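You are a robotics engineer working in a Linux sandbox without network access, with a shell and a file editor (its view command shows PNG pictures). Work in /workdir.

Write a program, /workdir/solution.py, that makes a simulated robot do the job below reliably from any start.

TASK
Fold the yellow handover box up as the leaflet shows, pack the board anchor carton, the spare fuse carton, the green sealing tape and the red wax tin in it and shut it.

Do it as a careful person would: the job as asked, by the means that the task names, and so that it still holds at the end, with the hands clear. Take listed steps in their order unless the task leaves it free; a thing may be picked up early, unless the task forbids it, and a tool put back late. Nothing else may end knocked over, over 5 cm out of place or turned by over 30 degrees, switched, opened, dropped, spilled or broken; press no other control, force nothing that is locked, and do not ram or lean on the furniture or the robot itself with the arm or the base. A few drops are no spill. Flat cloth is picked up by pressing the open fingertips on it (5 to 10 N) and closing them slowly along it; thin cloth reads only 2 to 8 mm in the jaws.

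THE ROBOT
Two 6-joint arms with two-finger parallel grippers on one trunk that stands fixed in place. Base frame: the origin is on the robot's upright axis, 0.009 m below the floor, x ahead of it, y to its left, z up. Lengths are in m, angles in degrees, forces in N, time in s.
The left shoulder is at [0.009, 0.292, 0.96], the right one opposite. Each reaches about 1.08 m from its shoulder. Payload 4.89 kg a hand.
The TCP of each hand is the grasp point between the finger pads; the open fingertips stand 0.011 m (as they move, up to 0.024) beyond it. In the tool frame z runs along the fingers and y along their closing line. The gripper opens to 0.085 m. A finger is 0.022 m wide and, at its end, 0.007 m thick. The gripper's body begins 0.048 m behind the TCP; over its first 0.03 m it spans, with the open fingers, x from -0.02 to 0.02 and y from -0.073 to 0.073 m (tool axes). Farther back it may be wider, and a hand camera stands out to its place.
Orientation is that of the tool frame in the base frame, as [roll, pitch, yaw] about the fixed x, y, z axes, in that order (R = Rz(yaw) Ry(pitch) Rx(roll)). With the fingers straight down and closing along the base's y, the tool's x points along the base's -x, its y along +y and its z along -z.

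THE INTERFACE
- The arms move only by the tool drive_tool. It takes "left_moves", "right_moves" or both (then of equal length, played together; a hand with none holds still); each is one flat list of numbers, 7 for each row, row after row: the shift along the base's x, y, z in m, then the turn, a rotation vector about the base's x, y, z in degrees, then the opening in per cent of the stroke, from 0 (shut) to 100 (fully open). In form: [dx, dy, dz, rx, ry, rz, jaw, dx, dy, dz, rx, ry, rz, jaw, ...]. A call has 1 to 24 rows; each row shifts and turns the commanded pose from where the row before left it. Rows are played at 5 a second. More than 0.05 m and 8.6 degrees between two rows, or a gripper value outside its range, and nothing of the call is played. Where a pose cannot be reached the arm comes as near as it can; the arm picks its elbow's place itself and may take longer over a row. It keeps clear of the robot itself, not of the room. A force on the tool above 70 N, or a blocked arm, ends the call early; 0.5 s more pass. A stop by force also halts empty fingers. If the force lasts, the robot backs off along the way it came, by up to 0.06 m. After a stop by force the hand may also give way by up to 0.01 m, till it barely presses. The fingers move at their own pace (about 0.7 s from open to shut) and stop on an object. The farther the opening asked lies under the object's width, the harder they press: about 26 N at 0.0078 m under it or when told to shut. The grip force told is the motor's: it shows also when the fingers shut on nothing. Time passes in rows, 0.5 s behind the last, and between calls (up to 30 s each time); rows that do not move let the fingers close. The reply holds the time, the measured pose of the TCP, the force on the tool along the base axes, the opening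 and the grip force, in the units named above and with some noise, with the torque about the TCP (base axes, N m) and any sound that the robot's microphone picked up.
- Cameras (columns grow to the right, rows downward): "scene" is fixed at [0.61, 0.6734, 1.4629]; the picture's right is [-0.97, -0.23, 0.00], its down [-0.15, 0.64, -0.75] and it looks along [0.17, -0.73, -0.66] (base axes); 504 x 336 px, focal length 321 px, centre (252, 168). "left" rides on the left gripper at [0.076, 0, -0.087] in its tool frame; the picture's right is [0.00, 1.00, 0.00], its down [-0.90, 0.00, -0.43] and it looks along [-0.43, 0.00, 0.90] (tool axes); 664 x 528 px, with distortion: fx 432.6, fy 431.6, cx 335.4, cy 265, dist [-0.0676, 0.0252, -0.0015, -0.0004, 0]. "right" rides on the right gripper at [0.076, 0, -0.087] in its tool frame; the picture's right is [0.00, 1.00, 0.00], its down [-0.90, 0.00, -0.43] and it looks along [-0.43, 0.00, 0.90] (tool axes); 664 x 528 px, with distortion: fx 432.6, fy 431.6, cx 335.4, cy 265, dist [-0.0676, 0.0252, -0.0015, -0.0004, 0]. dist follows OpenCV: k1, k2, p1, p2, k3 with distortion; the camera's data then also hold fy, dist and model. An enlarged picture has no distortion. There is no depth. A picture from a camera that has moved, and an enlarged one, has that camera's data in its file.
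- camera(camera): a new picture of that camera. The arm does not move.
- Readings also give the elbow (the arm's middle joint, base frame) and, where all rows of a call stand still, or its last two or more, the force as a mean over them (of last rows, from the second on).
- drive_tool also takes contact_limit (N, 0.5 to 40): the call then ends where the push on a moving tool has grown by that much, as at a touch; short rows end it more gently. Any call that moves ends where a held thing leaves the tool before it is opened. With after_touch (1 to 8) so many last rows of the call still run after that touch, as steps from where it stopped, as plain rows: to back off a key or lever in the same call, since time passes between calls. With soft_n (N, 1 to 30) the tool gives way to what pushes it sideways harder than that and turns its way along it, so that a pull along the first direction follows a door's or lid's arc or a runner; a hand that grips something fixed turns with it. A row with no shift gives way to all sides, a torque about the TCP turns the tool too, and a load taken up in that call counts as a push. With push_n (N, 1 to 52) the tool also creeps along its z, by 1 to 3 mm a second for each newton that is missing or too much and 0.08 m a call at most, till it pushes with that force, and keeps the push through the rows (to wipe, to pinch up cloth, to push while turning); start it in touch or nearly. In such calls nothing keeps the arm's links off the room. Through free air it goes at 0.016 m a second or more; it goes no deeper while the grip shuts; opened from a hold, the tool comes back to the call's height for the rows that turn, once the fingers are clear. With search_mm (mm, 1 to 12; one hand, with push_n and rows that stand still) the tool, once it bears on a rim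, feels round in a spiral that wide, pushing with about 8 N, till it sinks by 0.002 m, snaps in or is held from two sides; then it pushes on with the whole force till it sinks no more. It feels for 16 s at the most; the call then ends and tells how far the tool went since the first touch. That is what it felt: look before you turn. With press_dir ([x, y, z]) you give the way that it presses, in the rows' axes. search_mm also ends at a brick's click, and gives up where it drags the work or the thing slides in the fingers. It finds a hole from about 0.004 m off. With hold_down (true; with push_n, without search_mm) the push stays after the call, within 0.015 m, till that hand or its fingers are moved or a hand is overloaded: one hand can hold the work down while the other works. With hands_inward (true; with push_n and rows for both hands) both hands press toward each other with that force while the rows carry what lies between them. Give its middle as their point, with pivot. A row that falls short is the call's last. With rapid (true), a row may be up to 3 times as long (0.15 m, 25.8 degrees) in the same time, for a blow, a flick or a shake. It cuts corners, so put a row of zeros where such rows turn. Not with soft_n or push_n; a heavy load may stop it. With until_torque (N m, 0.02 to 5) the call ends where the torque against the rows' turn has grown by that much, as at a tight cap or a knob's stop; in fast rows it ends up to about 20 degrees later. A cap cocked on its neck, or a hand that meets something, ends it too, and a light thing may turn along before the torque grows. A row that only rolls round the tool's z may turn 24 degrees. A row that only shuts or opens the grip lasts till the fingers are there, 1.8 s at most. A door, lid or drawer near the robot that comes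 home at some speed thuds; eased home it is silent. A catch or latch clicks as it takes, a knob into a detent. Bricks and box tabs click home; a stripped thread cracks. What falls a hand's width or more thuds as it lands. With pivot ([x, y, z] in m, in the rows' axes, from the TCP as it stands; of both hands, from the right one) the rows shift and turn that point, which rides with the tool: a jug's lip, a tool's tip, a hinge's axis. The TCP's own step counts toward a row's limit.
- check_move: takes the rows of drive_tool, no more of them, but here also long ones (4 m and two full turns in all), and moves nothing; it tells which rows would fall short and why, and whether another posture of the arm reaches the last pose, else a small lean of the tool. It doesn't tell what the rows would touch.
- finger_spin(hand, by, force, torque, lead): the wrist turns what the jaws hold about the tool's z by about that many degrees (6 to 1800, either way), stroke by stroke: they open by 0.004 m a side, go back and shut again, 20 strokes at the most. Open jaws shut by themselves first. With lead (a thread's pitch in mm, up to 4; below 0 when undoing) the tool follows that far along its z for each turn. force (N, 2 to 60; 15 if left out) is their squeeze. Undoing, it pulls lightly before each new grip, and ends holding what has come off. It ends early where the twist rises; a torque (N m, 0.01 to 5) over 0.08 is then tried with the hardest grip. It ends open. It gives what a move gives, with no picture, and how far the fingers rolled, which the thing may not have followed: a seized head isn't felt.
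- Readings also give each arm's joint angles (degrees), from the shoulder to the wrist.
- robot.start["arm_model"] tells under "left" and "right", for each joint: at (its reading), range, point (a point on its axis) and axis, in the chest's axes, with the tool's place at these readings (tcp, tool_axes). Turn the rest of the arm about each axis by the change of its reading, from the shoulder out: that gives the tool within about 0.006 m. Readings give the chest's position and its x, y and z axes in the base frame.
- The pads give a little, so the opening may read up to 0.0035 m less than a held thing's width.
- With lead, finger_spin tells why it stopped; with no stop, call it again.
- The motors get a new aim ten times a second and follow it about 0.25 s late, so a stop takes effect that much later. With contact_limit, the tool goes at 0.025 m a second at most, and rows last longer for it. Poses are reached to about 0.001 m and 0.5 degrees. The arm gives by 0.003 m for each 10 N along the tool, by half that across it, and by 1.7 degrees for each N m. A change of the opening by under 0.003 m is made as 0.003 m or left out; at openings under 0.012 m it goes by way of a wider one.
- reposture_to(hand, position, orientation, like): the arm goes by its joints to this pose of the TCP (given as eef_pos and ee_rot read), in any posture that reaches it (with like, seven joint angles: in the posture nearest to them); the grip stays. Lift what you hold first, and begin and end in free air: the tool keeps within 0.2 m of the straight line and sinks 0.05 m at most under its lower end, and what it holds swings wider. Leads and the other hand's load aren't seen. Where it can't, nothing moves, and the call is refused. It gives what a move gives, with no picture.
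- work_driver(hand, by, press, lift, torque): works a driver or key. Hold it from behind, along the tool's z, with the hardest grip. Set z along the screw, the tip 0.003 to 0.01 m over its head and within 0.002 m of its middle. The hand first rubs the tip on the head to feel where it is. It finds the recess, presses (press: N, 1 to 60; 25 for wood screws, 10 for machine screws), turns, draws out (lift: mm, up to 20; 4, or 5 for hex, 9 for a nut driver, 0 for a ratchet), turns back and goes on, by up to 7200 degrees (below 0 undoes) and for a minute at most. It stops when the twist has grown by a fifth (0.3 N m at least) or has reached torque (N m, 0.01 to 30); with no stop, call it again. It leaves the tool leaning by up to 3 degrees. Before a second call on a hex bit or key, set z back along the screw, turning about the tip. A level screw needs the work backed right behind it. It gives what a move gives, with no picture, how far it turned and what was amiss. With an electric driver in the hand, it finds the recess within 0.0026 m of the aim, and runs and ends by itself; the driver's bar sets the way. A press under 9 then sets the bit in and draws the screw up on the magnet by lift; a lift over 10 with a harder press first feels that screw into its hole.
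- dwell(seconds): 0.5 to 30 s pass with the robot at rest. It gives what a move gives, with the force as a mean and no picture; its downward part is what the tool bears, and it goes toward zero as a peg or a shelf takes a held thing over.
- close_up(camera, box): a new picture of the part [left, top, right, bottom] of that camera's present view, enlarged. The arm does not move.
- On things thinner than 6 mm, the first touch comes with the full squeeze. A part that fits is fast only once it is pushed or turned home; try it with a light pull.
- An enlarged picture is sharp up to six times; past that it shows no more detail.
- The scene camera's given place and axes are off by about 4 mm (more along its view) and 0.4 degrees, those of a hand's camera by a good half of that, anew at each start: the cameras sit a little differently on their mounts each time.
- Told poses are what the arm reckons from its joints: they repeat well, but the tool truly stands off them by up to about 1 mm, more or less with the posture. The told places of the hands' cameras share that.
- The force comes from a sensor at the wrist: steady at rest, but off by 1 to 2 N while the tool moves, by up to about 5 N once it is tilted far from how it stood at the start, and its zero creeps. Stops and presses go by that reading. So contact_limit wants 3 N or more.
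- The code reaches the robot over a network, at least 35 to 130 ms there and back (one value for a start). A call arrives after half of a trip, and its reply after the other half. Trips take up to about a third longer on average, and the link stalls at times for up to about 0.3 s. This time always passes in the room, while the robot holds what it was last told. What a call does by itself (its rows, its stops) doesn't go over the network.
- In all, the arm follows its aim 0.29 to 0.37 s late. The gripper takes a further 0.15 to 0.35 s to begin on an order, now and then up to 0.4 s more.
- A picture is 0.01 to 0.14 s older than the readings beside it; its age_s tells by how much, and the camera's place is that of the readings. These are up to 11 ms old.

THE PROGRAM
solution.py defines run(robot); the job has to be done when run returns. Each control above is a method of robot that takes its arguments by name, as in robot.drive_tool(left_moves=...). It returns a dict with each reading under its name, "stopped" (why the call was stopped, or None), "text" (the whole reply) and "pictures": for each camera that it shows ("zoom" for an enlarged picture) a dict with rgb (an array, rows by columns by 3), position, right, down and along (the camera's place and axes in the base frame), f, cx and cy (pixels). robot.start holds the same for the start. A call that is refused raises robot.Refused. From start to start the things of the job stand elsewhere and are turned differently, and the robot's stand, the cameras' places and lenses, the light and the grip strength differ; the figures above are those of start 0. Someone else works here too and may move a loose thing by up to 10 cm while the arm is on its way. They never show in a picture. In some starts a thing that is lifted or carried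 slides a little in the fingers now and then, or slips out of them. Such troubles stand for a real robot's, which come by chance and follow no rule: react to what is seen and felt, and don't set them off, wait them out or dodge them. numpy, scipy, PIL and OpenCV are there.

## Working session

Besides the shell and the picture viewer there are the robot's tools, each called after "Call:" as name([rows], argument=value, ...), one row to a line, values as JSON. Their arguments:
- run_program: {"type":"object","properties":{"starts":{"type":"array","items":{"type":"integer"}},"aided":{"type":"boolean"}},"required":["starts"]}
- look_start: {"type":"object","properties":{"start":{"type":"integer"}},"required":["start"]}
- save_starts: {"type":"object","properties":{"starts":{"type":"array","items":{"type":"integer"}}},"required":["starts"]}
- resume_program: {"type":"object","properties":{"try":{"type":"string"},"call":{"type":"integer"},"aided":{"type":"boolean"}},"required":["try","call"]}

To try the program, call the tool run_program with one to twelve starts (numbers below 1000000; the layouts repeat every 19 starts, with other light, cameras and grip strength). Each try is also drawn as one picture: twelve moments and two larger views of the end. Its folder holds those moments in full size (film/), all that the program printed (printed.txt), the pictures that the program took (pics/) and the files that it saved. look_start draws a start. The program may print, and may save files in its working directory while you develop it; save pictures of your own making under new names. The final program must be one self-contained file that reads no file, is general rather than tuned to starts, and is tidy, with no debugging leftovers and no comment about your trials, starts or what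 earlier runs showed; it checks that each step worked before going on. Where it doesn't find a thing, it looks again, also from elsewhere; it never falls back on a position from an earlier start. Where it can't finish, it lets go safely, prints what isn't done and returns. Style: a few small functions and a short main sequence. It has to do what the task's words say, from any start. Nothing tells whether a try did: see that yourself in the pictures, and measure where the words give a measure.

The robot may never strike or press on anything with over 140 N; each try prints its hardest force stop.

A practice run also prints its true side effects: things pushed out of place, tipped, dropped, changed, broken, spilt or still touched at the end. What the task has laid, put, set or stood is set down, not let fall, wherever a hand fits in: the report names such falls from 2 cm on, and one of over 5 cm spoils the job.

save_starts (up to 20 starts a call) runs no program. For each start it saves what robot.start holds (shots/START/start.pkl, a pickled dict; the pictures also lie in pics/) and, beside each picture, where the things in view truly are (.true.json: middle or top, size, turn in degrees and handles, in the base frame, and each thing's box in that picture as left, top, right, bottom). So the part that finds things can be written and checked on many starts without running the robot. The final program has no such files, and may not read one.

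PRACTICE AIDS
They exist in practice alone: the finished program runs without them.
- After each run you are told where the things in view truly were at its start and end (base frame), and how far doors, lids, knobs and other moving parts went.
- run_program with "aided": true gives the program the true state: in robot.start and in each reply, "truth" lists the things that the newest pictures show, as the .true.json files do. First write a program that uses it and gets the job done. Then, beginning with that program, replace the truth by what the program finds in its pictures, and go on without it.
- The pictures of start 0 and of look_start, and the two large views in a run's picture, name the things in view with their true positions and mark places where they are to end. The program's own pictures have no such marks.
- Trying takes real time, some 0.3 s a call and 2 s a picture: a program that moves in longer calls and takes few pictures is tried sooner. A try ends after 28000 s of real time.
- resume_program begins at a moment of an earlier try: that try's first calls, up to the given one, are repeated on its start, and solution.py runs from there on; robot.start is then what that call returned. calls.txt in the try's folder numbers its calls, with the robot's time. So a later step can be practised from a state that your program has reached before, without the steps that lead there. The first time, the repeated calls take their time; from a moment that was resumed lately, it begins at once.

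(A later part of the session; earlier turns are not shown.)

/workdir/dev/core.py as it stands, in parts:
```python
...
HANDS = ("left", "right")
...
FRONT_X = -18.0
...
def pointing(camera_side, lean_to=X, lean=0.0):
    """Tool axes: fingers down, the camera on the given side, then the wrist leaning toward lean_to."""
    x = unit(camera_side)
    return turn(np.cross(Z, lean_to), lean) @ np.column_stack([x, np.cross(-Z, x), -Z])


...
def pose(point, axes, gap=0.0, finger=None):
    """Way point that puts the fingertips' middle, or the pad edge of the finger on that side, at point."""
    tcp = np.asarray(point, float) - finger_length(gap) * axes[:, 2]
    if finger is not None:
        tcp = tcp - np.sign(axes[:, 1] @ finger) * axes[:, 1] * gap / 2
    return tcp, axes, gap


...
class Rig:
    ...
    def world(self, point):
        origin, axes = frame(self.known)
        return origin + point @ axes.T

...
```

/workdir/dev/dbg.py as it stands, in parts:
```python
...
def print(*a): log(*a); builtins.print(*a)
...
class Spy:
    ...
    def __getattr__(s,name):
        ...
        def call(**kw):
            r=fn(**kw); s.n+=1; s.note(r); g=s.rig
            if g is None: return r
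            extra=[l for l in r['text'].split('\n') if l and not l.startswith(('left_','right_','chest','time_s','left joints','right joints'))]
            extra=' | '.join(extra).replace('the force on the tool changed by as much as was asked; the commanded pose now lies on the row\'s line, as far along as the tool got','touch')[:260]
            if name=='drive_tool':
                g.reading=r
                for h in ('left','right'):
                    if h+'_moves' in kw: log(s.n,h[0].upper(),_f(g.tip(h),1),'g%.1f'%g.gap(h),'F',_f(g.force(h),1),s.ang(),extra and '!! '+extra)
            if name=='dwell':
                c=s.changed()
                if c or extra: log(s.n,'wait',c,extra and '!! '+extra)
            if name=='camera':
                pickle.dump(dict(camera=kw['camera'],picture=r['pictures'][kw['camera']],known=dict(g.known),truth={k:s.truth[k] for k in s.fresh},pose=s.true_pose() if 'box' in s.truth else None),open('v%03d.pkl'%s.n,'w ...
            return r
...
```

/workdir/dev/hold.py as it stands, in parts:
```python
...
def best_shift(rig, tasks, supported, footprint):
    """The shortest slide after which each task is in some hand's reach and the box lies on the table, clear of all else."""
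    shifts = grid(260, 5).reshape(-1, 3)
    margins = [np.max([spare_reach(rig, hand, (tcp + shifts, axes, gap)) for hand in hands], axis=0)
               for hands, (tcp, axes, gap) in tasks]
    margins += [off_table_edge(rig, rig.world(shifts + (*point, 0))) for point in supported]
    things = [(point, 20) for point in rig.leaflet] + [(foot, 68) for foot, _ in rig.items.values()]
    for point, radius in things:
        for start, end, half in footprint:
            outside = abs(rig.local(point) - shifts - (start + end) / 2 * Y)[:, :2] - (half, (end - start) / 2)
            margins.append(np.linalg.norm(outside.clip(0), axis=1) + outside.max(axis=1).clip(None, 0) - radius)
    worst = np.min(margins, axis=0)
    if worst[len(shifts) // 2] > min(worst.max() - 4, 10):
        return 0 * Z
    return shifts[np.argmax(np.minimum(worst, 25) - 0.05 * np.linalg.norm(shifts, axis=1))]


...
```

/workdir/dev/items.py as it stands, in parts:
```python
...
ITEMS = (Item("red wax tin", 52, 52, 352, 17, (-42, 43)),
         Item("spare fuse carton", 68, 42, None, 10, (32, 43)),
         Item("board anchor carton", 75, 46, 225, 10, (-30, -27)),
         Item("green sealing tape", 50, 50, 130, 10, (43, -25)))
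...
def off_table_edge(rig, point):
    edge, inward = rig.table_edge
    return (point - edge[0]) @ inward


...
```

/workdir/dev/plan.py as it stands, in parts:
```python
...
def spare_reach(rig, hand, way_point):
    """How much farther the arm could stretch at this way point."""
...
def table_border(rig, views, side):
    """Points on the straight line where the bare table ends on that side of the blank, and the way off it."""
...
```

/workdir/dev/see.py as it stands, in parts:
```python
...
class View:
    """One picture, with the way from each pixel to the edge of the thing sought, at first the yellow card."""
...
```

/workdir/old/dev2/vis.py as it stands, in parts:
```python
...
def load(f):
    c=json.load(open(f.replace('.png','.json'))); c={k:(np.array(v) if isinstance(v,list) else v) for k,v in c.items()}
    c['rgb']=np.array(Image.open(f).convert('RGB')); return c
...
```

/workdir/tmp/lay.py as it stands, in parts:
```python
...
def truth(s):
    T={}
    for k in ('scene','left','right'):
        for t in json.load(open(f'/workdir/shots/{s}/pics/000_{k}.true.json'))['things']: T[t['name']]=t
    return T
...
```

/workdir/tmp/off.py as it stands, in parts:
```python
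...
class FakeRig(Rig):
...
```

```bash
cd /workdir; grep -H SHIFT runs/041_*/log.txt runs/039_*/log.txt runs/038_*/log.txt | cut -c6-150; tail -60 runs/041_start0/log.txt | cut -c1-120 | head -45; cat tmp/off.py | head -40; ls tmp | head -50
```

```text
041_start0/log.txt:SHIFT -65,5,0 reach [27, 36, 152, 199] edge [26, 62, 61]
041_start0/log.txt:SHIFT 0,0,0 reach [13, 20, 151, 194] edge [35, 77, 65]
041_start0/log.txt:SHIFT 0,0,0 reach [57, 98, 13, 67] edge [38, 77, 168]
041_start1/log.txt:SHIFT -65,0,0 reach [30, 29, 41, 79] edge [62, 111, 86]
041_start1/log.txt:SHIFT 0,0,0 reach [17, 13, 41, 74] edge [70, 125, 90]
041_start12/log.txt:SHIFT -55,-20,0 reach [127, 175, 23, 25] edge [96, 21, 198]
041_start12/log.txt:SHIFT 0,0,0 reach [116, 161, 17, 16] edge [101, 30, 201]
041_start3/log.txt:SHIFT -35,35,0 reach [109, 142, 31, 29] edge [74, 38, 156]
041_start3/log.txt:SHIFT 0,0,0 reach [97, 130, 21, 27] edge [80, 48, 161]
041_start9/log.txt:SHIFT -15,-25,0 reach [110, 100, 116, 19] edge [19, 65, 45]
041_start9/log.txt:SHIFT 0,0,0 reach [105, 93, 114, 12] edge [24, 72, 49]
038_start5/log.txt:SHIFT -125,-85,0 reach [179, 229, 68, 25] edge [88, 28, 183]
038_start5/log.txt:SHIFT -20,-10,0 reach [172, 217, 71, 26] edge [81, 32, 171]
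038_start5/log.txt:SHIFT 0,0,0 reach [167, 211, 68, 20] edge [85, 37, 174]
038_start5/log.txt:SHIFT -15,-90,0 reach [68, 28, 259, 197] edge [99, 50, 25]
038_start5/log.txt:SHIFT 0,0,0 reach [52, 15, 253, 199] edge [98, 52, 30]
038_start7/log.txt:SHIFT 0,0,0 reach [99, 132, 22, 54] edge [106, 95, 174]
038_start7/log.txt:SHIFT -20,-25,0 reach [34, 25, 182, 177] edge [89, 79, 106]
038_start7/log.txt:SHIFT 0,0,0 reach [24, 17, 173, 172] edge [93, 85, 115]
467 L -79.0,289.9,8.6 g85.1 F -0.2,0.1,-0.1 | 1.8,-0.4,1.1 y2.1 t0  
468 L -77.1,289.7,12.2 g85.1 F -0.1,0.3,0.1 | 1.8,-0.4,1.1 y2.1 t0  
469 L -73.7,290.0,16.5 g85.1 F -0.1,0.7,-0.5 | 1.8,-0.4,1.1 y2.1 t0  
470 L -71.0,289.9,19.7 g85.1 F -0.9,1.0,0.0 | 1.8,-0.4,1.1 y2.1 t0  
471 L -66.9,290.3,23.5 g85.1 F -0.3,0.4,-0.5 | 1.8,-0.4,1.1 y2.1 t0  
472 L -62.7,289.9,25.7 g85.1 F -0.1,0.8,0.1 | 1.8,-0.4,1.1 y2.1 t0  
473 L -59.5,289.7,27.3 g85.1 F -0.2,0.5,-0.3 | 1.8,-0.4,1.1 y2.1 t0  
475 L -75.9,289.8,49.5 g85.1 F 0.3,0.2,-0.6 | 1.8,-0.4,1.1 y2.1 t0  
477 L -94.2,289.9,74.7 g85.1 F 0.4,0.7,0.5 | 1.8,-0.4,1.1 y2.1 t0  
478 L -93.8,290.1,11.6 g85.1 F 0.6,0.5,-0.2 | 1.8,-0.4,1.1 y2.1 t0  
479 L -94.9,290.2,6.1 g85.6 F -2.6,0.8,8.5 | 1.8,-0.4,1.1 y2.1 t0  
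480 L -82.7,290.1,7.0 g85.1 F -3.3,1.0,5.0 | 1.8,-0.4,1.1 y2.1 t0  
481 L -77.8,289.9,7.1 g85.1 F -2.7,0.9,3.8 | 1.8,-0.4,1.1 y2.1 t0  
482 L -76.9,290.4,8.1 g85.1 F -0.1,-0.0,-0.4 | 1.8,-0.4,1.1 y2.1 t0  
483 L -75.2,290.5,11.2 g85.1 F 0.1,0.1,-0.2 | 1.8,-0.4,1.1 y2.1 t0  
484 L -72.4,289.7,15.9 g85.1 F -0.3,0.4,-0.2 | 1.8,-0.4,1.1 y2.1 t0  
485 L -69.1,290.2,19.2 g85.1 F -0.5,0.3,-0.2 | 1.8,-0.4,1.1 y2.1 t0  
486 L -65.3,289.9,22.3 g85.1 F -0.1,0.2,0.2 | 1.8,-0.4,1.1 y2.1 t0  
487 L -62.3,289.6,23.6 g85.1 F -0.1,0.9,-0.7 | 1.8,-0.4,1.1 y2.1 t0  
488 L -57.8,289.5,25.5 g85.1 F -0.1,0.6,0.1 | 1.8,-0.4,1.1 y2.1 t0  
490 L -75.3,290.1,49.3 g85.1 F 0.3,0.6,-0.4 | 1.8,-0.4,1.1 y2.1 t0  
492 L -95.2,290.5,74.5 g85.1 F 0.4,1.0,-0.2 | 1.8,-0.4,1.1 y2.1 t0  
493 L -94.7,290.7,12.1 g85.1 F 0.2,0.2,0.6 | 1.8,-0.4,1.1 y2.1 t0  
494 L -95.7,290.8,5.9 g85.6 F -2.7,0.6,8.8 | 1.8,-0.4,1.1 y2.1 t0  
495 L -83.2,290.7,6.7 g85.6 F -4.1,1.4,7.4 | 1.8,-0.4,1.1 y2.1 t0  
496 L -78.1,290.7,7.1 g85.1 F -3.0,1.2,4.3 | 1.8,-0.4,1.1 y2.1 t0  
497 L -77.8,290.4,8.2 g85.1 F -0.3,0.9,-0.1 | 1.8,-0.4,1.1 y2.1 t0  
498 L -75.5,290.2,11.7 g85.1 F -0.1,0.4,-0.3 | 1.8,-0.4,1.1 y2.1 t0  
499 L -73.3,290.3,15.6 g85.1 F 0.1,0.1,-0.3 | 1.8,-0.4,1.1 y2.1 t0  
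500 L -70.2,290.2,19.6 g85.1 F -0.1,0.2,-0.6 | 1.8,-0.4,1.1 y2.1 t0  
501 L -65.8,290.6,21.8 g85.1 F -0.1,0.6,-0.4 | 1.8,-0.4,1.1 y2.1 t0  
502 L -62.5,290.0,23.8 g85.1 F 0.0,0.4,-0.1 | 1.8,-0.4,1.1 y2.1 t0  
503 L -58.5,290.6,25.3 g85.1 F -0.3,1.0,0.4 | 1.8,-0.4,1.1 y2.1 t0  
505 L -77.1,290.5,49.3 g85.1 F -0.0,0.9,-0.1 | 1.8,-0.4,1.1 y2.1 t0  
507 L -93.9,290.4,74.1 g85.1 F 0.4,0.8,-0.3 | 1.8,-0.4,1.1 y2.1 t0  
508 L -93.7,290.3,11.8 g85.1 F -0.0,0.3,0.2 | 1.8,-0.4,1.1 y2.1 t0  
509 L -94.4,290.6,6.2 g85.6 F -3.5,1.1,9.8 | 1.8,-0.4,1.1 y2.1 t0  
510 L -82.7,290.2,6.6 g85.6 F -3.5,0.6,6.1 | 1.8,-0.4,1.1 y2.1 t0  
511 L -77.5,289.8,7.2 g85.1 F -1.8,0.5,2.6 | 1.8,-0.4,1.1 y2.1 t0  
512 L -76.9,290.4,8.1 g85.1 F -0.0,0.5,0.2 | 1.8,-0.4,1.1 y2.1 t0  
513 L -74.3,289.7,11.3 g85.1 F 0.3,0.7,0.1 | 1.8,-0.4,1.1 y2.1 t0  
514 L -72.9,290.4,15.5 g85.1 F -0.1,0.8,-0.5 | 1.8,-0.4,1.1 y2.1 t0  
515 L -69.4,289.6,19.5 g85.1 F 0.3,0.9,-0.5 | 1.8,-0.4,1.1 y2.1 t0  
516 L -65.5,290.2,22.2 g85.1 F 0.1,0.8,-0.4 | 1.8,-0.4,1.1 y2.1 t0  
517 L -62.0,289.7,24.3 g85.1 F -0.2,1.1,-0.1 | 1.8,-0.4,1.1 y2.1 t0  
import sys,time,pickle,glob; sys.path[:0]=['/workdir/tmp']
from PIL import Image
exec(''.join(open('/workdir/dev/%s.py'%f).read() for f in ('core','see','plan','items')))
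def shots(d): return [pickle.load(open(f,'rb')) for f in sorted(glob.glob('/workdir/runs/%s/v*.pkl'%d))]
class FakeRig(Rig):
    def __init__(s,known): s.known=dict(known)
def overlay(v,f,shape=None):
    so=(shape or box_shape)(f); on=v.on_outline(f,so); px=v.pixels(f,np.vstack(so)); m=v.misses(f,so); im=np.ascontiguousarray(v.picture['rgb']).astype(np.uint8).copy()
    im[v.hidden>0]=im[v.hidden>0]//2+np.array([0,0,90],np.uint8)
    for p,e in zip(px[on],m[on]): cv2.circle(im,tuple(p.round().astype(int).tolist()),2,(0,255,0) if abs(e)<2.5 else (255,0,0),-1)
    return im
all0.png
all1.png
col.py
lay.py
m.png
off.py
rect.png
t1.py
t2.py
t3.py
t4.py
t5.py
top.py
```

View /workdir/runs/041_start0/film.png

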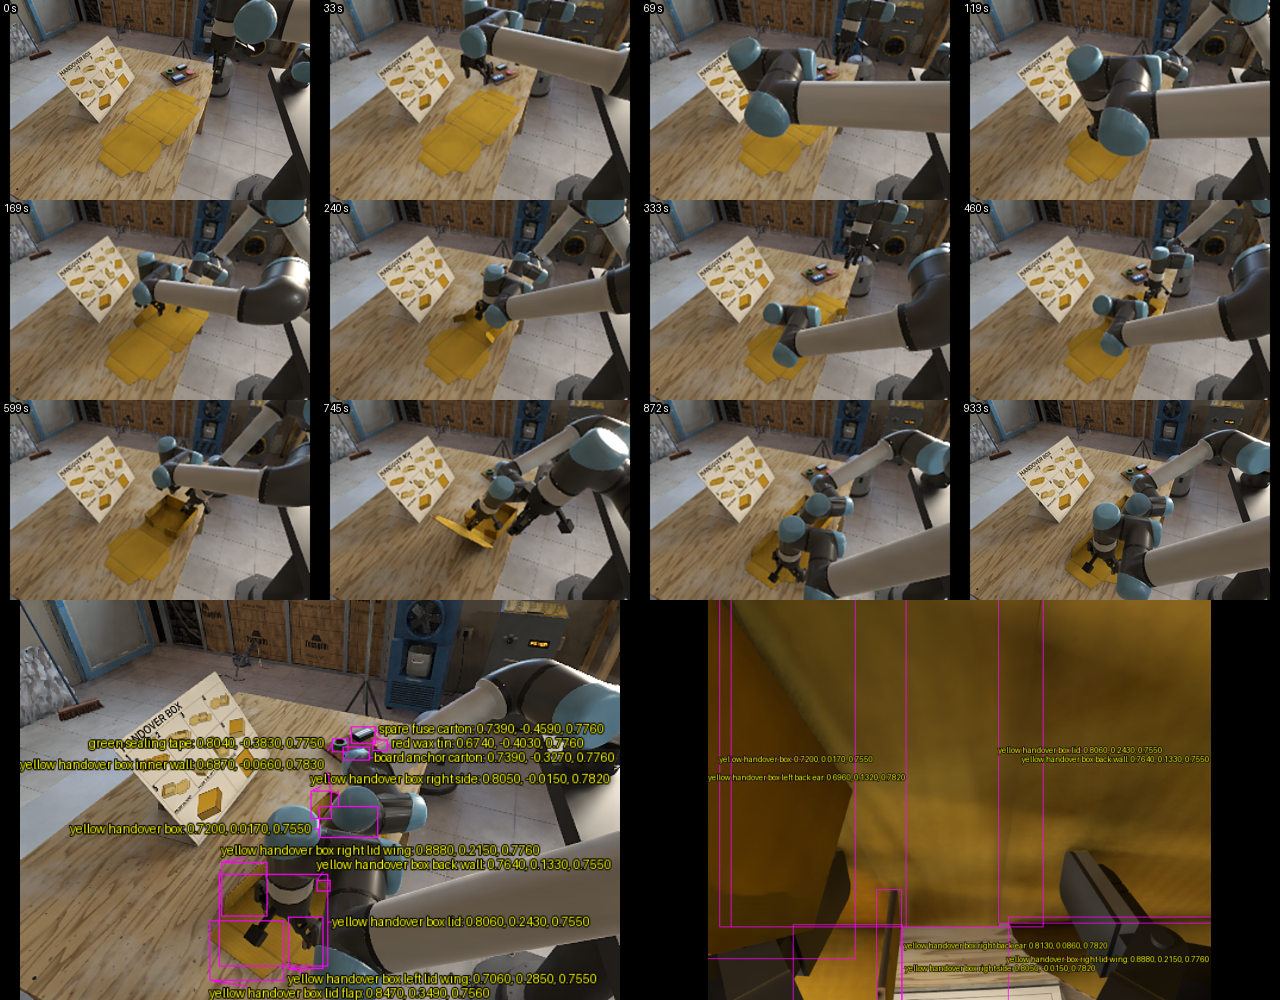

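```bash
cd /workdir; ./sec 041/0 pin_lid 150; ./sec 041/0 fold_wings 110 | head -52; grep -n "FIT\|touch" runs/041_start0/log.txt | head -6 | cut -c1-150
```

```text
400 R 12.4,108.3,61.4 g85.1 F 0.5,0.8,1.0 | -1.0,-0.1,1.1 y-0.1  
401 R 12.3,133.1,9.5 g85.1 F 0.3,0.1,3.8 | -0.5,3.1,17.1 y-0.0 t10 bw=10 lbe=80 l=4 rbe=81 
402 R 12.1,133.6,7.4 g85.6 F -1.4,-1.0,12.8 | -0.9,2.2,1.1 y-0.1 bw=0 l=-0 
403 R 12.2,133.6,7.1 g85.6 F -1.5,-4.6,32.1 | -0.9,2.2,1.1 y-0.1  
404 R 12.2,133.3,7.0 g85.6 F 1.2,-0.8,41.1 | -0.9,2.2,1.1 y-0.1  
405 R 12.2,133.3,6.9 g85.6 F 0.7,-0.9,45.9 | -0.9,2.2,1.1 y-0.1  
406 R 12.2,133.3,6.9 g85.6 F 0.9,-0.4,44.3 | -0.9,2.2,1.1 y-0.1  
408 L -69.7,258.0,228.9 g85.1 F -0.1,0.9,-0.2 | -0.9,2.2,1.1 y-0.1  
410 FIT 0.92 717.9,18.5,752.8 -23.0 err 0.7,0.4,-1.1 y0.6 fw=90/90 wt=88/87 iw=92/92 rs=89/89 rbe=81/81 rfe=90/90 ls=89/89 lbe=81/80 lfe=90/90
== checkpoint pin_lid 411 t=762
413 L 94.9,290.5,74.0 g85.1 F -0.5,1.2,0.0 | -0.7,-0.4,1.1 y-0.6  
414 L 94.5,290.4,10.7 g85.1 F -0.3,1.9,0.0 | -0.7,-0.4,1.1 y-0.6  
415 L 96.2,290.5,4.0 g85.6 F -0.2,1.8,4.2 | -0.7,-0.4,1.1 y-0.6  
416 L 88.4,291.1,3.7 g85.6 F 13.8,4.8,0.3 | 0.1,-0.8,1.1 y0.2  
417 L 88.2,291.2,4.0 g85.6 F 9.5,3.8,0.0 | 0.1,-0.8,1.1 y0.2  
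418 L 88.1,291.4,5.9 g85.6 F 9.3,3.9,-1.2 | 0.1,-0.8,1.1 y0.2 rlw=2 
419 L 87.1,291.5,9.6 g85.6 F 12.2,5.4,-1.3 | 0.1,-0.8,1.1 y0.2 rlw=7 
420 L 85.9,290.9,15.5 g85.6 F 9.8,4.6,-2.3 | 0.0,-0.6,1.1 y0.4 rlw=14 
421 L 80.7,290.1,21.3 g85.1 F -0.2,0.4,-0.8 | 0.0,-0.6,1.1 y0.4 rlw=0 
422 L 75.6,290.3,26.2 g85.1 F 0.0,1.0,-0.4 | 0.0,-0.6,1.1 y0.4  
423 L 71.3,289.6,29.9 g85.1 F -0.2,1.2,-0.4 | 0.0,-0.6,1.1 y0.4  
424 L 65.3,290.1,32.8 g85.1 F 0.1,1.1,-0.7 | 0.0,-0.6,1.1 y0.4  
426 L 76.4,289.6,48.8 g85.1 F -0.5,1.4,-0.7 | 0.0,-0.6,1.1 y0.4  
428 L 94.3,290.5,74.2 g85.1 F -0.4,0.6,-0.3 | 0.0,-0.6,1.1 y0.4  
429 L 94.5,289.9,11.7 g85.1 F -0.3,0.5,-0.1 | 0.0,-0.6,1.1 y0.4  
430 L 94.9,290.7,4.1 g85.6 F -0.8,1.3,3.3 | 0.0,-0.6,1.1 y0.4  
431 L 86.4,290.8,4.0 g85.6 F 14.5,3.1,0.9 | 0.0,-0.6,1.1 y0.4  
432 L 85.0,291.3,4.3 g85.6 F 15.2,3.9,-0.5 | 0.5,-0.7,1.1 y0.8  
433 L 84.3,291.5,6.6 g85.6 F 12.3,4.6,-0.9 | 0.3,-0.8,1.1 y0.9 rlw=3 
434 L 83.9,291.7,10.3 g85.6 F 12.7,4.8,-1.7 | 0.3,-0.8,1.1 y0.9 rlw=8 
435 L 82.5,291.7,15.2 g85.6 F 12.2,4.7,-2.4 | 0.3,-0.8,1.1 y0.9 rlw=14 
436 L 77.6,290.4,20.9 g84.8 F -0.6,1.4,-0.8 | 0.3,-0.8,1.1 y0.9 rlw=4 
437 L 73.4,290.2,24.7 g85.1 F 0.7,1.3,-0.9 | 0.3,-0.8,1.1 y0.9  
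438 L 67.6,290.4,27.4 g85.1 F -0.4,1.2,-0.1 | 0.3,-0.8,1.1 y0.9  
439 L 63.1,289.8,30.2 g85.1 F -0.1,1.2,-0.3 | 0.3,-0.8,1.1 y0.9  
441 L 76.2,290.6,49.2 g85.1 F -0.4,0.8,-0.6 | 0.3,-0.8,1.1 y0.9  
443 L 93.7,289.9,74.5 g85.1 F -1.0,0.6,0.0 | 0.3,-0.8,1.1 y0.9  
444 L 93.9,290.2,11.8 g85.1 F -0.5,0.9,-0.2 | 0.3,-0.8,1.1 y0.9  
445 L 95.0,290.2,4.1 g85.6 F 0.2,1.5,3.4 | 0.3,-0.8,1.1 y0.9  
446 L 83.8,289.5,4.1 g85.6 F 9.6,0.4,1.4 | 0.3,-0.8,1.1 y0.9  
447 L 82.4,290.4,4.9 g85.6 F 15.2,3.1,0.4 | 1.3,-0.5,1.1 y1.5 rlw=5 
448 L 81.4,290.6,7.2 g85.6 F 13.5,3.5,-0.4 | 1.4,-0.7,1.1 y1.5 rlw=8 
449 L 80.9,290.7,10.2 g85.6 F 12.9,3.3,-0.6 | 1.4,-0.7,1.1 y1.5 rlw=12 
450 L 79.0,291.0,15.1 g85.6 F 12.2,4.0,-2.1 | 1.4,-0.7,1.1 y1.5 rlw=18 
451 L 77.2,291.1,19.6 g85.6 F 14.0,5.4,-1.0 | 1.5,-0.7,1.1 y1.8 rlw=25 
452 L 74.1,290.8,24.5 g85.6 F 12.3,4.7,0.4 | 1.8,-0.4,1.1 y2.1 rlw=32 
453 L 70.7,290.9,29.0 g85.6 F 11.0,4.9,2.0 | 1.8,-0.4,1.1 y2.1 rlw=40 
454 L 67.2,290.4,32.7 g85.6 F 10.4,4.3,3.2 | 1.8,-0.4,1.1 y2.1 rlw=47 
456 L 75.7,289.7,49.3 g85.1 F -0.7,0.9,-0.3 | 1.8,-0.4,1.1 y2.1 rlw=23 
457 L 95.2,290.2,9.7 g85.1 F -0.4,1.5,0.5 | 1.8,-0.4,1.1 y2.1  
458 L 15.2,290.1,13.9 g86.4 F 1.5,-0.0,6.3 | 1.8,-0.4,1.1 y2.1 rlw=156 
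460 L 94.9,289.4,80.5 g84.8 F -1.0,0.2,-0.3 | 1.8,-0.4,1.1 y2.1 rlw=91 
462 L -93.4,290.0,75.2 g85.1 F -0.1,1.0,-0.2 | 1.8,-0.4,1.1 y2.1  
463 L -94.2,290.1,12.0 g85.1 F 0.1,0.3,-0.1 | 1.8,-0.4,1.1 y2.1  
464 L -94.6,290.2,6.4 g85.6 F -2.5,-1.0,10.1 | 1.8,-0.4,1.1 y2.1  
465 L -83.3,289.9,7.2 g85.6 F -3.9,0.6,6.9 | 1.8,-0.4,1.1 y2.1  
466 L -79.6,289.4,7.3 g85.1 F -2.5,1.5,3.1 | 1.8,-0.4,1.1 y2.1  
467 L -79.0,289.9,8.6 g85.1 F -0.2,0.1,-0.1 | 1.8,-0.4,1.1 y2.1  
468 L -77.1,289.7,12.2 g85.1 F -0.1,0.3,0.1 | 1.8,-0.4,1.1 y2.1  
469 L -73.7,290.0,16.5 g85.1 F -0.1,0.7,-0.5 | 1.8,-0.4,1.1 y2.1  
470 L -71.0,289.9,19.7 g85.1 F -0.9,1.0,0.0 | 1.8,-0.4,1.1 y2.1  
471 L -66.9,290.3,23.5 g85.1 F -0.3,0.4,-0.5 | 1.8,-0.4,1.1 y2.1  
1:3 FIT 1.00 755.8,-8.5,753.7 -22.5 err -8.8,1.9,-0.3 y-0.3 
11:34 FIT 0.91 763.2,-13.0,751.2 -21.9 err -0.4,0.6,-2.7 y0.1 
14:38 L -30.8,40.5,4.4 g0.0 F -0.5,0.4,0.8 | 0.3,-0.6,2.7 y-0.3 t0  !! stopped in row 10 (left hand): touch
18:42 FIT 0.91 763.2,-13.0,752.8 -21.9 err -0.4,0.6,-1.1 y0.1 
27:55 FIT 0.93 763.0,-13.2,752.8 -21.8 err -0.4,0.3,-1.1 y0.2 
31:59 L -0.6,19.8,4.8 g0.0 F 0.4,-0.1,1.1 | 0.3,-0.3,1.1 y-0.3 t0  !! stopped in row 9 (left hand): touch
```

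```bash
cd /workdir; ./sec 040/7 fold_wings 110 | head -48
```

```text
371 L 94.7,289.4,73.7 g85.2 F 0.5,-0.3,0.6 | -1.3,-0.4,0.4 y-0.4  
372 L 95.1,289.7,10.8 g85.2 F 0.1,-0.5,0.4 | -1.3,-0.4,0.4 y-0.4  
373 L 95.9,289.4,3.8 g85.6 F 1.2,0.2,5.6 | -1.3,-0.4,0.4 y-0.4  
374 L 88.7,289.9,3.9 g85.6 F 13.6,1.0,3.2 | -0.7,-0.7,0.4 y-0.1  
375 L 88.7,290.0,4.1 g85.6 F 9.7,1.6,2.7 | -0.7,-0.7,0.4 y-0.1  
376 L 88.5,290.2,6.3 g85.6 F 10.9,1.5,-0.2 | -0.7,-0.7,0.4 y-0.1 rlw=3 
377 L 88.0,290.2,10.4 g85.6 F 10.2,2.0,-1.2 | -0.7,-0.7,0.4 y-0.1 rlw=8 
378 L 86.4,290.3,15.9 g85.6 F 11.2,1.2,-2.2 | -0.7,-0.7,0.4 y-0.1 rlw=15 
379 L 84.0,290.3,22.1 g85.6 F 10.6,1.8,-1.2 | -0.6,-0.5,0.4 y0.1 rlw=23 
380 L 81.3,290.1,27.5 g85.6 F 10.0,1.6,-0.3 | -0.6,-0.5,0.4 y0.1 rlw=31 
381 L 76.8,290.4,33.0 g85.6 F 9.8,1.1,1.6 | -0.6,-0.5,0.4 y0.1 rlw=40 
382 L 72.4,290.4,37.8 g85.6 F 10.0,0.7,3.8 | -0.6,-0.5,0.4 y0.1 rlw=49 
384 L 76.8,289.1,48.3 g85.2 F 0.2,-0.0,0.2 | -0.6,-0.5,0.4 y0.1 rlw=23 
385 L 96.4,289.6,9.1 g85.2 F 0.2,-0.0,1.3 | -0.6,-0.5,0.4 y0.1  
386 L 16.2,289.6,11.5 g86.0 F 1.4,0.9,5.6 | -0.6,-0.5,0.4 y0.1 rlw=167 
387 wait rlw=168 
388 L 96.2,289.4,79.5 g85.2 F 0.3,0.1,1.3 | -0.6,-0.5,0.4 y0.1 rlw=98 
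390 L -95.1,290.1,74.6 g85.2 F 0.5,-0.1,1.0 | -0.6,-0.5,0.4 y0.1  
391 L -94.5,289.8,11.3 g85.2 F 0.4,-0.3,0.1 | -0.6,-0.5,0.4 y0.1  
392 L -95.0,289.9,4.6 g85.6 F -1.0,-0.2,7.0 | -0.6,-0.5,0.4 y0.1  
393 L -88.2,290.3,4.0 g85.6 F -14.9,3.5,6.9 | -0.7,-0.7,0.4 y-0.1  
394 L -87.9,290.5,4.2 g85.6 F -11.1,2.8,4.2 | -1.0,-0.7,0.4 y-0.2  
395 L -87.6,291.0,5.5 g85.6 F -10.5,2.4,0.2 | -1.3,-0.9,0.4 y-0.2 llw=2 
396 L -87.0,291.1,8.8 g85.6 F -8.8,2.5,-0.8 | -1.4,-1.1,0.4 y-0.4 llw=6 
397 L -85.7,291.0,14.1 g85.6 F -10.7,4.1,-1.9 | -1.5,-0.9,0.4 y-0.6 llw=13 
398 L -83.2,291.1,20.3 g85.6 F -10.2,3.5,-1.7 | -1.5,-0.9,0.4 y-0.6 llw=21 
399 L -79.8,291.2,25.7 g85.6 F -10.8,3.0,0.5 | -1.5,-0.9,0.4 y-0.6 llw=29 
400 L -76.2,291.0,31.1 g85.6 F -10.4,3.1,2.1 | -1.3,-0.9,0.4 y-0.8 llw=37 
401 L -70.9,291.0,36.9 g85.6 F -9.9,2.4,4.0 | -1.3,-0.9,0.4 y-0.8 llw=46 
403 L -76.6,290.0,48.8 g85.2 F 0.4,-0.3,0.5 | -1.3,-0.9,0.4 y-0.8 llw=22 
404 L -95.7,290.3,9.5 g85.2 F 0.7,-0.2,0.8 | -1.3,-0.9,0.4 y-0.8  
405 L -14.2,290.3,11.5 g86.0 F -1.1,-0.7,5.9 | -1.3,-0.9,0.4 y-0.8 llw=168 
406 wait llw=168 
407 L -95.6,290.2,80.9 g85.2 F 0.4,0.2,0.5 | -1.3,-0.9,0.4 y-0.8 llw=98 
409 L -0.3,341.5,74.5 g85.2 F 0.3,-0.5,0.9 | -1.3,-0.9,0.4 y-0.8  
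410 L -0.8,341.0,12.0 g85.2 F 0.2,-0.2,1.1 | -1.3,-0.9,0.4 y-0.8  
411 L -0.4,341.6,4.2 g85.6 F -1.9,0.5,5.8 | -1.3,-0.9,0.4 y-0.8  
412 L 0.3,333.4,4.2 g85.6 F 0.2,7.4,4.6 | -1.3,-0.9,0.4 y-0.8  
413 L 0.3,333.4,4.3 g85.6 F -0.1,9.3,2.7 | -1.3,-0.9,0.4 y-0.8  
414 L 0.4,333.3,6.4 g85.6 F 1.1,9.8,0.4 | -1.3,-0.9,0.4 y-0.8 lf=2 
415 L 0.3,332.9,10.6 g85.6 F 1.9,9.9,-0.1 | -1.3,-0.9,0.4 y-0.8 lf=8 
416 L -0.0,331.4,16.7 g85.6 F 0.7,10.1,0.4 | -1.3,-0.9,0.4 y-0.8 lf=16 
417 L -0.1,328.9,22.9 g85.6 F -0.6,10.0,1.1 | -1.3,-0.9,0.4 y-0.8 lf=24 
418 L 0.0,325.7,28.2 g85.6 F -0.5,9.8,2.1 | -1.3,-0.9,0.4 y-0.8 lf=32 
419 L 0.2,322.1,33.3 g85.6 F -1.5,10.1,3.9 | -1.3,-0.9,0.4 y-0.8 lf=40 
420 L 0.0,317.8,37.8 g85.6 F -1.5,8.7,4.1 | -1.3,-0.9,0.4 y-0.8 lf=49 
422 L -0.9,322.4,49.6 g85.2 F 0.7,0.6,0.2 | -1.3,-0.9,0.4 y-0.8 lf=24 
423 L -1.0,342.7,9.6 g85.2 F 0.5,0.1,1.2 | -1.3,-0.9,0.4 y-0.8  
```

```bash
cd /workdir; cat tmp/lay.py; ls shots/0 shots/0/pics; python3 -c "
import json;d=json.load(open([f for f in __import__('glob').glob('shots/0/pics/*scene.true.json')][0]))
d=d if isinstance(d,list) else d.get('things',d)
for t in d: print(t['name'],t.get('centre'),t.get('size'),t.get('yaw'))"; for f in tmp/t[345].py; do echo == $f; cat $f | head -30; done
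```

```text
import json,numpy as np
def truth(s):
    T={}
    for k in ('scene','left','right'):
        for t in json.load(open(f'/workdir/shots/{s}/pics/000_{k}.true.json'))['things']: T[t['name']]=t
    return T
if __name__=='__main__':
  for s in range(19):
    T=truth(s)
    b=T['yellow handover box']; c=np.array(b['centre'][:2]); a=np.radians(b['yaw']); R=np.array([[np.cos(a),-np.sin(a)],[np.sin(a),np.cos(a)]])
    L=lambda p:(R.T@(np.array(p[:2])-c)*1000).round().astype(int).tolist()
    sb=T.get('spares board'); lf=T.get('box leaflet')
    print(s,b['centre'],b['yaw'],b['size'][:2],'Lpan',L((.06,.42)),'Rpan',L((.06,-.42)),'board',sb and L(sb['centre']),sb and round(sb['yaw']-b['yaw']),'leaf',lf and L(lf['centre']))
  print([k for k in T if 'handover' not in k])
shots/0:
pics
start.pkl

shots/0/pics:
000_left.json
000_left.png
000_left.true.json
000_right.json
000_right.png
000_right.true.json
000_scene.json
000_scene.png
000_scene.true.json
yellow handover box [0.763, -0.014, 0.755] [0.183, 0.193, 0.003] -22.0
board anchor carton [0.739, -0.327, 0.776] [0.075, 0.046, 0.021] 46.0
yellow handover box inside None [0.156, 0.156] -22.0
spare fuse carton [0.739, -0.459, 0.776] [0.068, 0.042, 0.02] 52.0
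green sealing tape [0.804, -0.383, 0.775] [0.05, 0.05, 0.019] 49.0
red wax tin [0.674, -0.403, 0.776] [0.052, 0.052, 0.02] 49.0
yellow handover box left side [0.654, 0.031, 0.755] None None
yellow handover box left back ear [0.7, 0.144, 0.755] None None
yellow handover box left front ear [0.608, -0.082, 0.755] None None
spares board [0.739, -0.393, 0.76] [0.19, 0.17, 0.012] 49.0
yellow handover box back wall [0.81, 0.1, 0.755] None None
yellow handover box front wall [0.716, -0.128, 0.755] None None
yellow handover box left lid wing [0.756, 0.254, 0.755] None None
yellow handover box wall top [0.705, -0.155, 0.755] None None
yellow handover box inner wall [0.694, -0.183, 0.755] None None
== tmp/t3.py
exec(open('/workdir/tmp/off.py').read())
ims=[]
for s in (0,2,5,12,14,15):
    S=shots('036_start%d'%s); V=[View(x['camera'],x['picture']) for x in S[1:7]]; c=np.mean([x['pose'][0] for x in S[1:7]],0); yaw=np.mean([x['pose'][1] for x in S[1:7]])
    for fixz in (0,1):
        k=dict(S[1]['known']); sp={"x": 15, "y": 15, "z": 15, "yaw": 3, **{(hand, i): 2 if i < 3 else 0.25 for hand in HANDS for i in range(6)}}
        if fixz: k['z']=c[2]; del sp['z']
        t=time.time(); q=fit(k,box_shape,V,sp); print(s,'%.2f'%q,(frame(k)[0]-c).round(1),round(k['yaw']-yaw,2),np.round([k[h,i] for h in HANDS for i in range(6)],1),'%.1f'%(time.time()-t))
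    if s in (0,12): ims+=[overlay(v,k) for v in (V[1],V[2],V[5])]
Image.fromarray(np.vstack([np.hstack(ims[:3]),np.hstack(ims[3:])])).resize((1500,795)).save('/workdir/tmp/m.png')
== tmp/t4.py
exec(open('/workdir/tmp/off.py').read())
ims=[];ims2=[]
for s in (0,2,5,12,14,15):
    S=shots('036_start%d'%s); V=[View(x['camera'],x['picture']) for x in S[1:8]]; rig=FakeRig(S[7]['known'])
    t=time.time(); B=table_borders(rig,V[:6]); t=time.time()-t
    g=rig.world(grid(600,4)); w=[1-sample(v.fingers,v.pixels(rig.known,g),1) for v in V]
    im=(sum(a[...,None]*np.stack([sample(v.rgb[...,i],v.pixels(rig.known,g)) for i in range(3)],-1) for a,v in zip(w,V))/(sum(w)[...,None]+1e-6)).astype(np.uint8)
    for p,n in B:
        a,b=[tuple(((rig.local(p+d*np.cross(Z,n))[:2]+600)/4).astype(int).tolist()) for d in (-1500,1500)]; cv2.line(im,a,b,(255,0,0),1)
    ims.append(im); print(s,'%.1fs'%t,[round((frame(rig.known)[0]-p)@n) for p,n in B],end=' ')
    o=V[6].picture['rgb'].copy()
    for it in ITEMS:
        r=spot_item(rig,V[6],it,rig.world(np.array([0,-400,22])),400); T=S[7]['truth'].get(it.name)
        print('%.0f'%r[0],T and (np.array(r[1:3])-1000*np.array(T['centre'][:2])).round(),T and round((r[3]-T['yaw']+90)%180-90),end='; ')
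        cv2.drawContours(o,cv2.findContours(V[6].mask,0,2)[0],-1,(255,0,255),1)
    print(); ims2.append(cv2.resize(o,(602,478)))
Image.fromarray(np.vstack([np.hstack(ims),np.hstack(ims2[:3]),np.hstack(ims2[3:])])).save('/workdir/tmp/m.png')
== tmp/t5.py
from off import *
S=shots('037_start7')[-2:]
V=[View(s['camera'],s['picture']) for s in S]; f=dict(S[0]['known'])
sp={"x": 10, "y": 10, "yaw": 3, **{name: 4 for name in PANELS if f.get(name)}}
print(fit(f,box_shape,V,sp),{k:round(f[k]) for k in sp})
Image.fromarray(np.vstack([np.hstack([overlay(v,f) for v in V]),np.hstack([np.dstack([v.mask*255]*3) for v in V])])).save('/workdir/tmp/m.png')
```

```bash
cd /workdir; cat > tmp/lays.py <<'EOF'
from off import *
from lay import truth
import os
exec(open('/workdir/dev/hold.py').read())
def layouts():
    if os.path.exists('/workdir/tmp/lays.pkl'): return pickle.load(open('/workdir/tmp/lays.pkl','rb'))
    out=[]
    for s in range(19):
        T=truth(s); b=T['yellow handover box']; st=pickle.load(open(f'/workdir/shots/{s}/start.pkl','rb'))
        rig=FakeRig(dict(x=b['centre'][0]*1000,y=b['centre'][1]*1000,z=b['centre'][2]*1000-1.4,yaw=b['yaw']))
        V=[View(c,st['pictures'][c]) for c in ('scene','left','right')]
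        rig.table_edge,rig.leaflet=table_border(rig,V,-1),table_border(rig,V,1)[0]
        rig.items={i.name:(np.array(T[i.name]['centre'])*1000,X) for i in ITEMS if i.name in T}
        cp=sorted(glob.glob(f'/workdir/runs/04*_start{s}/cp_survey.pkl')+glob.glob(f'/workdir/runs/03[89]_start{s}/cp_survey.pkl'))
        e=off_table_edge(rig,rig.world(0*Z)); 
        if cp:
            st=pickle.load(open(cp[-1],'rb'))['state']; rig.table_edge,rig.leaflet=st['table_edge'],st['leaflet']
        print(s,round(e),round(off_table_edge(rig,rig.world(0*Z))),bool(cp))
        out.append(rig.__dict__)
    pickle.dump(out,open('/workdir/tmp/lays.pkl','wb')); return out
def rigs():
    for d in layouts():
        r=FakeRig({}); r.__dict__.update(d); r.known=dict(d['known']); yield r
def report(rig,tasks,sup,foot):
    s=best_shift(rig,tasks,sup,foot)
    rig.known['x'],rig.known['y'],_=rig.world(s)
    return 'shift %s reach %s edge %s'%(s[:2].astype(int),[round(float(max(spare_reach(rig,h,w) for h in hs))) for hs,w in tasks],[round(float(off_table_edge(rig,rig.world(np.array([*p,0]))))) for p in sup])
if __name__=='__main__':
  up=lambda x,y: pose((x,y,60),pointing(-X))
  for s,rig in enumerate(rigs()):
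    tasks=[(["left"],up(133,45)),(["left"],up(128,133)),(HANDS,up(128,-133)),(["right"],up(FRONT_X,-65))]
    print(s,'yaw %.0f table %.0f'%(rig.known['yaw'],np.degrees(np.arctan2(*rig.table_edge[1][1::-1]))),report(rig,tasks,[(-80,-80),(-80,80),(-18,-210),(-148,45)],[(-152,310,143),(-215,376,85)]),end=' || ')
    tasks = [(["right"], pose((12, 132, 60), pointing(-X,-X,25))), (["right"], pose((40, 41, 60), pointing(-X, -X, 12))),(["left"], pose((118, 290, 60), pointing(-X))), (["left"], pose((0, 150, 300), pointing(-X)))]
    print(report(rig,tasks,[(-80,-80),(-80,80),(-135,290),(0,380)],[(-105,376,95),(150,310,140)]))
EOF
cd tmp; python3 lays.py
```

```text
0 192 184 True
1 232 224 True
2 260 260 False
3 176 176 True
4 168 168 False
5 224 217 True
6 176 176 False
7 180 180 True
8 168 168 False
9 148 140 True
10 148 148 False
11 216 216 False
12 368 168 True
13 168 168 False
14 240 240 False
15 168 168 False
16 196 196 False
17 176 176 False
18 164 164 False
0 yaw -22 table -9 shift [-55 105] reach [21, 20, 75, 110] edge [58, 95, 89, 20] || shift [-15 -50] reach [27, 70, 26, 82] edge [32, 69, 63, 215]
1 yaw -19 table -1 shift [-65   0] reach [29, 29, 41, 80] edge [61, 111, 80, 35] || shift [  0 -85] reach [25, 62, 28, 83] edge [35, 84, 97, 253]
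2 yaw 2 table 2 shift [-70 -65] reach [78, 97, 28, 25] edge [110, 110, 172, 42] || shift [-30 -80] reach [27, 31, 142, 156] edge [80, 80, 25, 160]
3 yaw 13 table 0 shift [-10  30] reach [84, 117, 7, 9] edge [99, 64, 189, 5] || shift [  15 -125] reach [32, 2, 120, 99] edge [142, 106, 6, 117]
4 yaw 9 table 36 shift [-60  50] reach [116, 142, 52, 24] edge [30, 102, 26, 26] || shift [ 15 -90] reach [14, 2, 146, 142] edge [2, 75, 121, 282]
5 yaw 29 table 7 shift [-110 -145] reach [131, 185, 15, 23] edge [124, 64, 229, 14] || shift [  20 -140] reach [71, 7, 186, 106] edge [194, 135, 6, 98]
6 yaw 6 table 7 shift [-25 -45] reach [135, 151, 87, 4] edge [69, 72, 129, 3] || shift [ -10 -105] reach [10, 11, 174, 176] edge [57, 60, 8, 145]
7 yaw 10 table 6 shift [0 0] reach [100, 133, 23, 55] edge [105, 94, 177, 29] || shift [  0 -50] reach [39, 25, 165, 156] edge [109, 98, 28, 156]
8 yaw -18 table -2 shift [-45 110] reach [32, 26, 30, 30] edge [56, 100, 80, 25] || shift [  10 -150] reach [28, 62, 25, 74] edge [24, 68, 73, 228]
9 yaw -16 table 1 shift [  5 -25] reach [90, 80, 96, 10] edge [37, 84, 59, 9] || shift [ -10 -130] reach [-8, 36, 93, 146] edge [-10, 37, 45, 200]
10 yaw 10 table -7 shift [-15  45] reach [34, 62, -33, -28] edge [67, 21, 165, -34] || shift [  25 -165] reach [5, -26, 46, 40] edge [140, 93, -21, 82]
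11 yaw 20 table 4 shift [-60 -50] reach [132, 173, 42, 18] edge [117, 73, 213, 17] || shift [  15 -120] reach [46, 7, 180, 139] edge [165, 121, 10, 115]
12 yaw 24 table -4 shift [-30 -25] reach [103, 150, 1, 2] edge [120, 45, 235, 1] || shift [  20 -170] reach [53, -5, 135, 75] edge [217, 142, -4, 73]
13 yaw 1 table -15 shift [-15  10] reach [-2, 33, 2, 108] edge [96, 52, 191, -4] || shift [ 55 -65] reach [60, 39, 11, 14] edge [167, 123, 12, 117]
14 yaw 5 table -9 shift [-60  55] reach [16, 58, 18, 133] edge [110, 71, 202, 14] || shift [ 55 -20] reach [70, 46, 57, 47] edge [168, 130, 26, 135]
15 yaw 8 table 6 shift [ -25 -125] reach [66, 92, 4, -1] edge [70, 65, 137, -2] || shift [   0 -115] reach [19, 3, 108, 104] edge [74, 69, 6, 138]
16 yaw 1 table 6 shift [-35 -80] reach [139, 148, 104, 9] edge [67, 81, 118, 11] || shift [ -20 -110] reach [11, 26, 177, 193] edge [38, 52, 15, 158]
17 yaw -11 table -12 shift [-20 -30] reach [4, 16, 5, 72] edge [78, 75, 142, 8] || shift [  5 -85] reach [39, 53, 20, 56] edge [84, 82, 23, 156]
18 yaw 20 table 6 shift [ -35 -130] reach [135, 174, 46, 11] edge [103, 65, 195, 7] || shift [  15 -120] reach [39, 1, 181, 140] edge [147, 108, 4, 113]
```

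```bash
cd /workdir/tmp; sed -i 's/\[(-80,-80),(-80,80),(-18,-210),(-148,45)\]/[(-80,-80),(-80,80),(-20,-185)]/; s/\[(-80,-80),(-80,80),(-135,290),(0,380)\]/[(-80,-80),(-80,80),(-40,290)]/' lays.py; python3 lays.py | sed 's/ table [-0-9]*//'
```

```text
0 yaw -22 shift [-65   5] reach [26, 36, 152, 199] edge [26, 62, 60] || shift [0 0] reach [71, 111, 32, 80] edge [26, 62, 149]
1 yaw -19 shift [-65   0] reach [29, 29, 41, 80] edge [61, 111, 86] || shift [  0 -85] reach [25, 62, 28, 83] edge [35, 84, 187]
2 yaw 2 shift [-70 -65] reach [78, 97, 28, 25] edge [110, 110, 170] || shift [-45 -65] reach [25, 33, 157, 171] edge [65, 65, 105]
3 yaw 13 shift [-35  35] reach [109, 142, 31, 29] edge [74, 38, 156] || shift [-20 -65] reach [43, 25, 192, 170] edge [69, 33, 25]
4 yaw 9 shift [-65  50] reach [121, 147, 56, 28] edge [25, 98, 31] || shift [ 20 -90] reach [14, 2, 146, 142] edge [2, 75, 206]
5 yaw 29 shift [-125  -85] reach [178, 228, 69, 25] edge [87, 28, 182] || shift [   0 -110] reach [78, 25, 259, 181] edge [128, 69, 28]
6 yaw 6 shift [-70 -25] reach [182, 198, 136, 25] edge [24, 27, 82] || shift [   0 -110] reach [22, 28, 209, 207] edge [22, 25, 69]
7 yaw 10 shift [0 0] reach [100, 133, 23, 55] edge [105, 94, 173] || shift [-20 -20] reach [35, 25, 188, 181] edge [87, 75, 100]
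8 yaw -18 shift [-40   0] reach [27, 33, 71, 118] edge [31, 75, 59] || shift [  5 -40] reach [28, 62, 25, 74] edge [24, 68, 165]
9 yaw -16 shift [-15 -25] reach [110, 100, 116, 20] edge [18, 65, 45] || shift [  10 -130] reach [-8, 36, 93, 146] edge [-10, 37, 136]
10 yaw 10 shift [-45  45] reach [62, 91, -6, -1] edge [39, -8, 127] || shift [   0 -130] reach [32, 9, 107, 98] edge [77, 30, 7]
11 yaw 20 shift [-75 -35] reach [153, 192, 63, 26] edge [99, 55, 185] || shift [-25 -55] reach [53, 26, 255, 214] edge [90, 46, 26]
12 yaw 24 shift [-55 -20] reach [127, 174, 23, 25] edge [95, 21, 197] || shift [   5 -130] reach [76, 25, 191, 128] edge [161, 86, 23]
13 yaw 1 shift [-45   5] reach [24, 60, 32, 137] edge [69, 24, 155] || shift [20 -5] reach [75, 66, 84, 87] edge [89, 45, 26]
14 yaw 5 shift [-80  40] reach [26, 70, 41, 157] edge [94, 56, 178] || shift [0 0] reach [128, 110, 131, 109] edge [94, 56, 44]
15 yaw 8 shift [ -65 -110] reach [109, 134, 46, 24] edge [30, 24, 93] || shift [   0 -110] reach [38, 26, 151, 142] edge [34, 28, 61]
16 yaw 1 shift [-70 -70] reach [174, 183, 141, 26] edge [33, 47, 84] || shift [   0 -125] reach [24, 40, 192, 205] edge [23, 37, 95]
17 yaw -11 shift [-45 -30] reach [29, 41, 25, 89] edge [53, 50, 115] || shift [-20 -35] reach [25, 49, 66, 104] edge [34, 31, 67]
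18 yaw 20 shift [ -65 -100] reach [175, 212, 88, 27] edge [67, 28, 150] || shift [-10 -85] reach [53, 26, 251, 208] edge [78, 39, 27]
```

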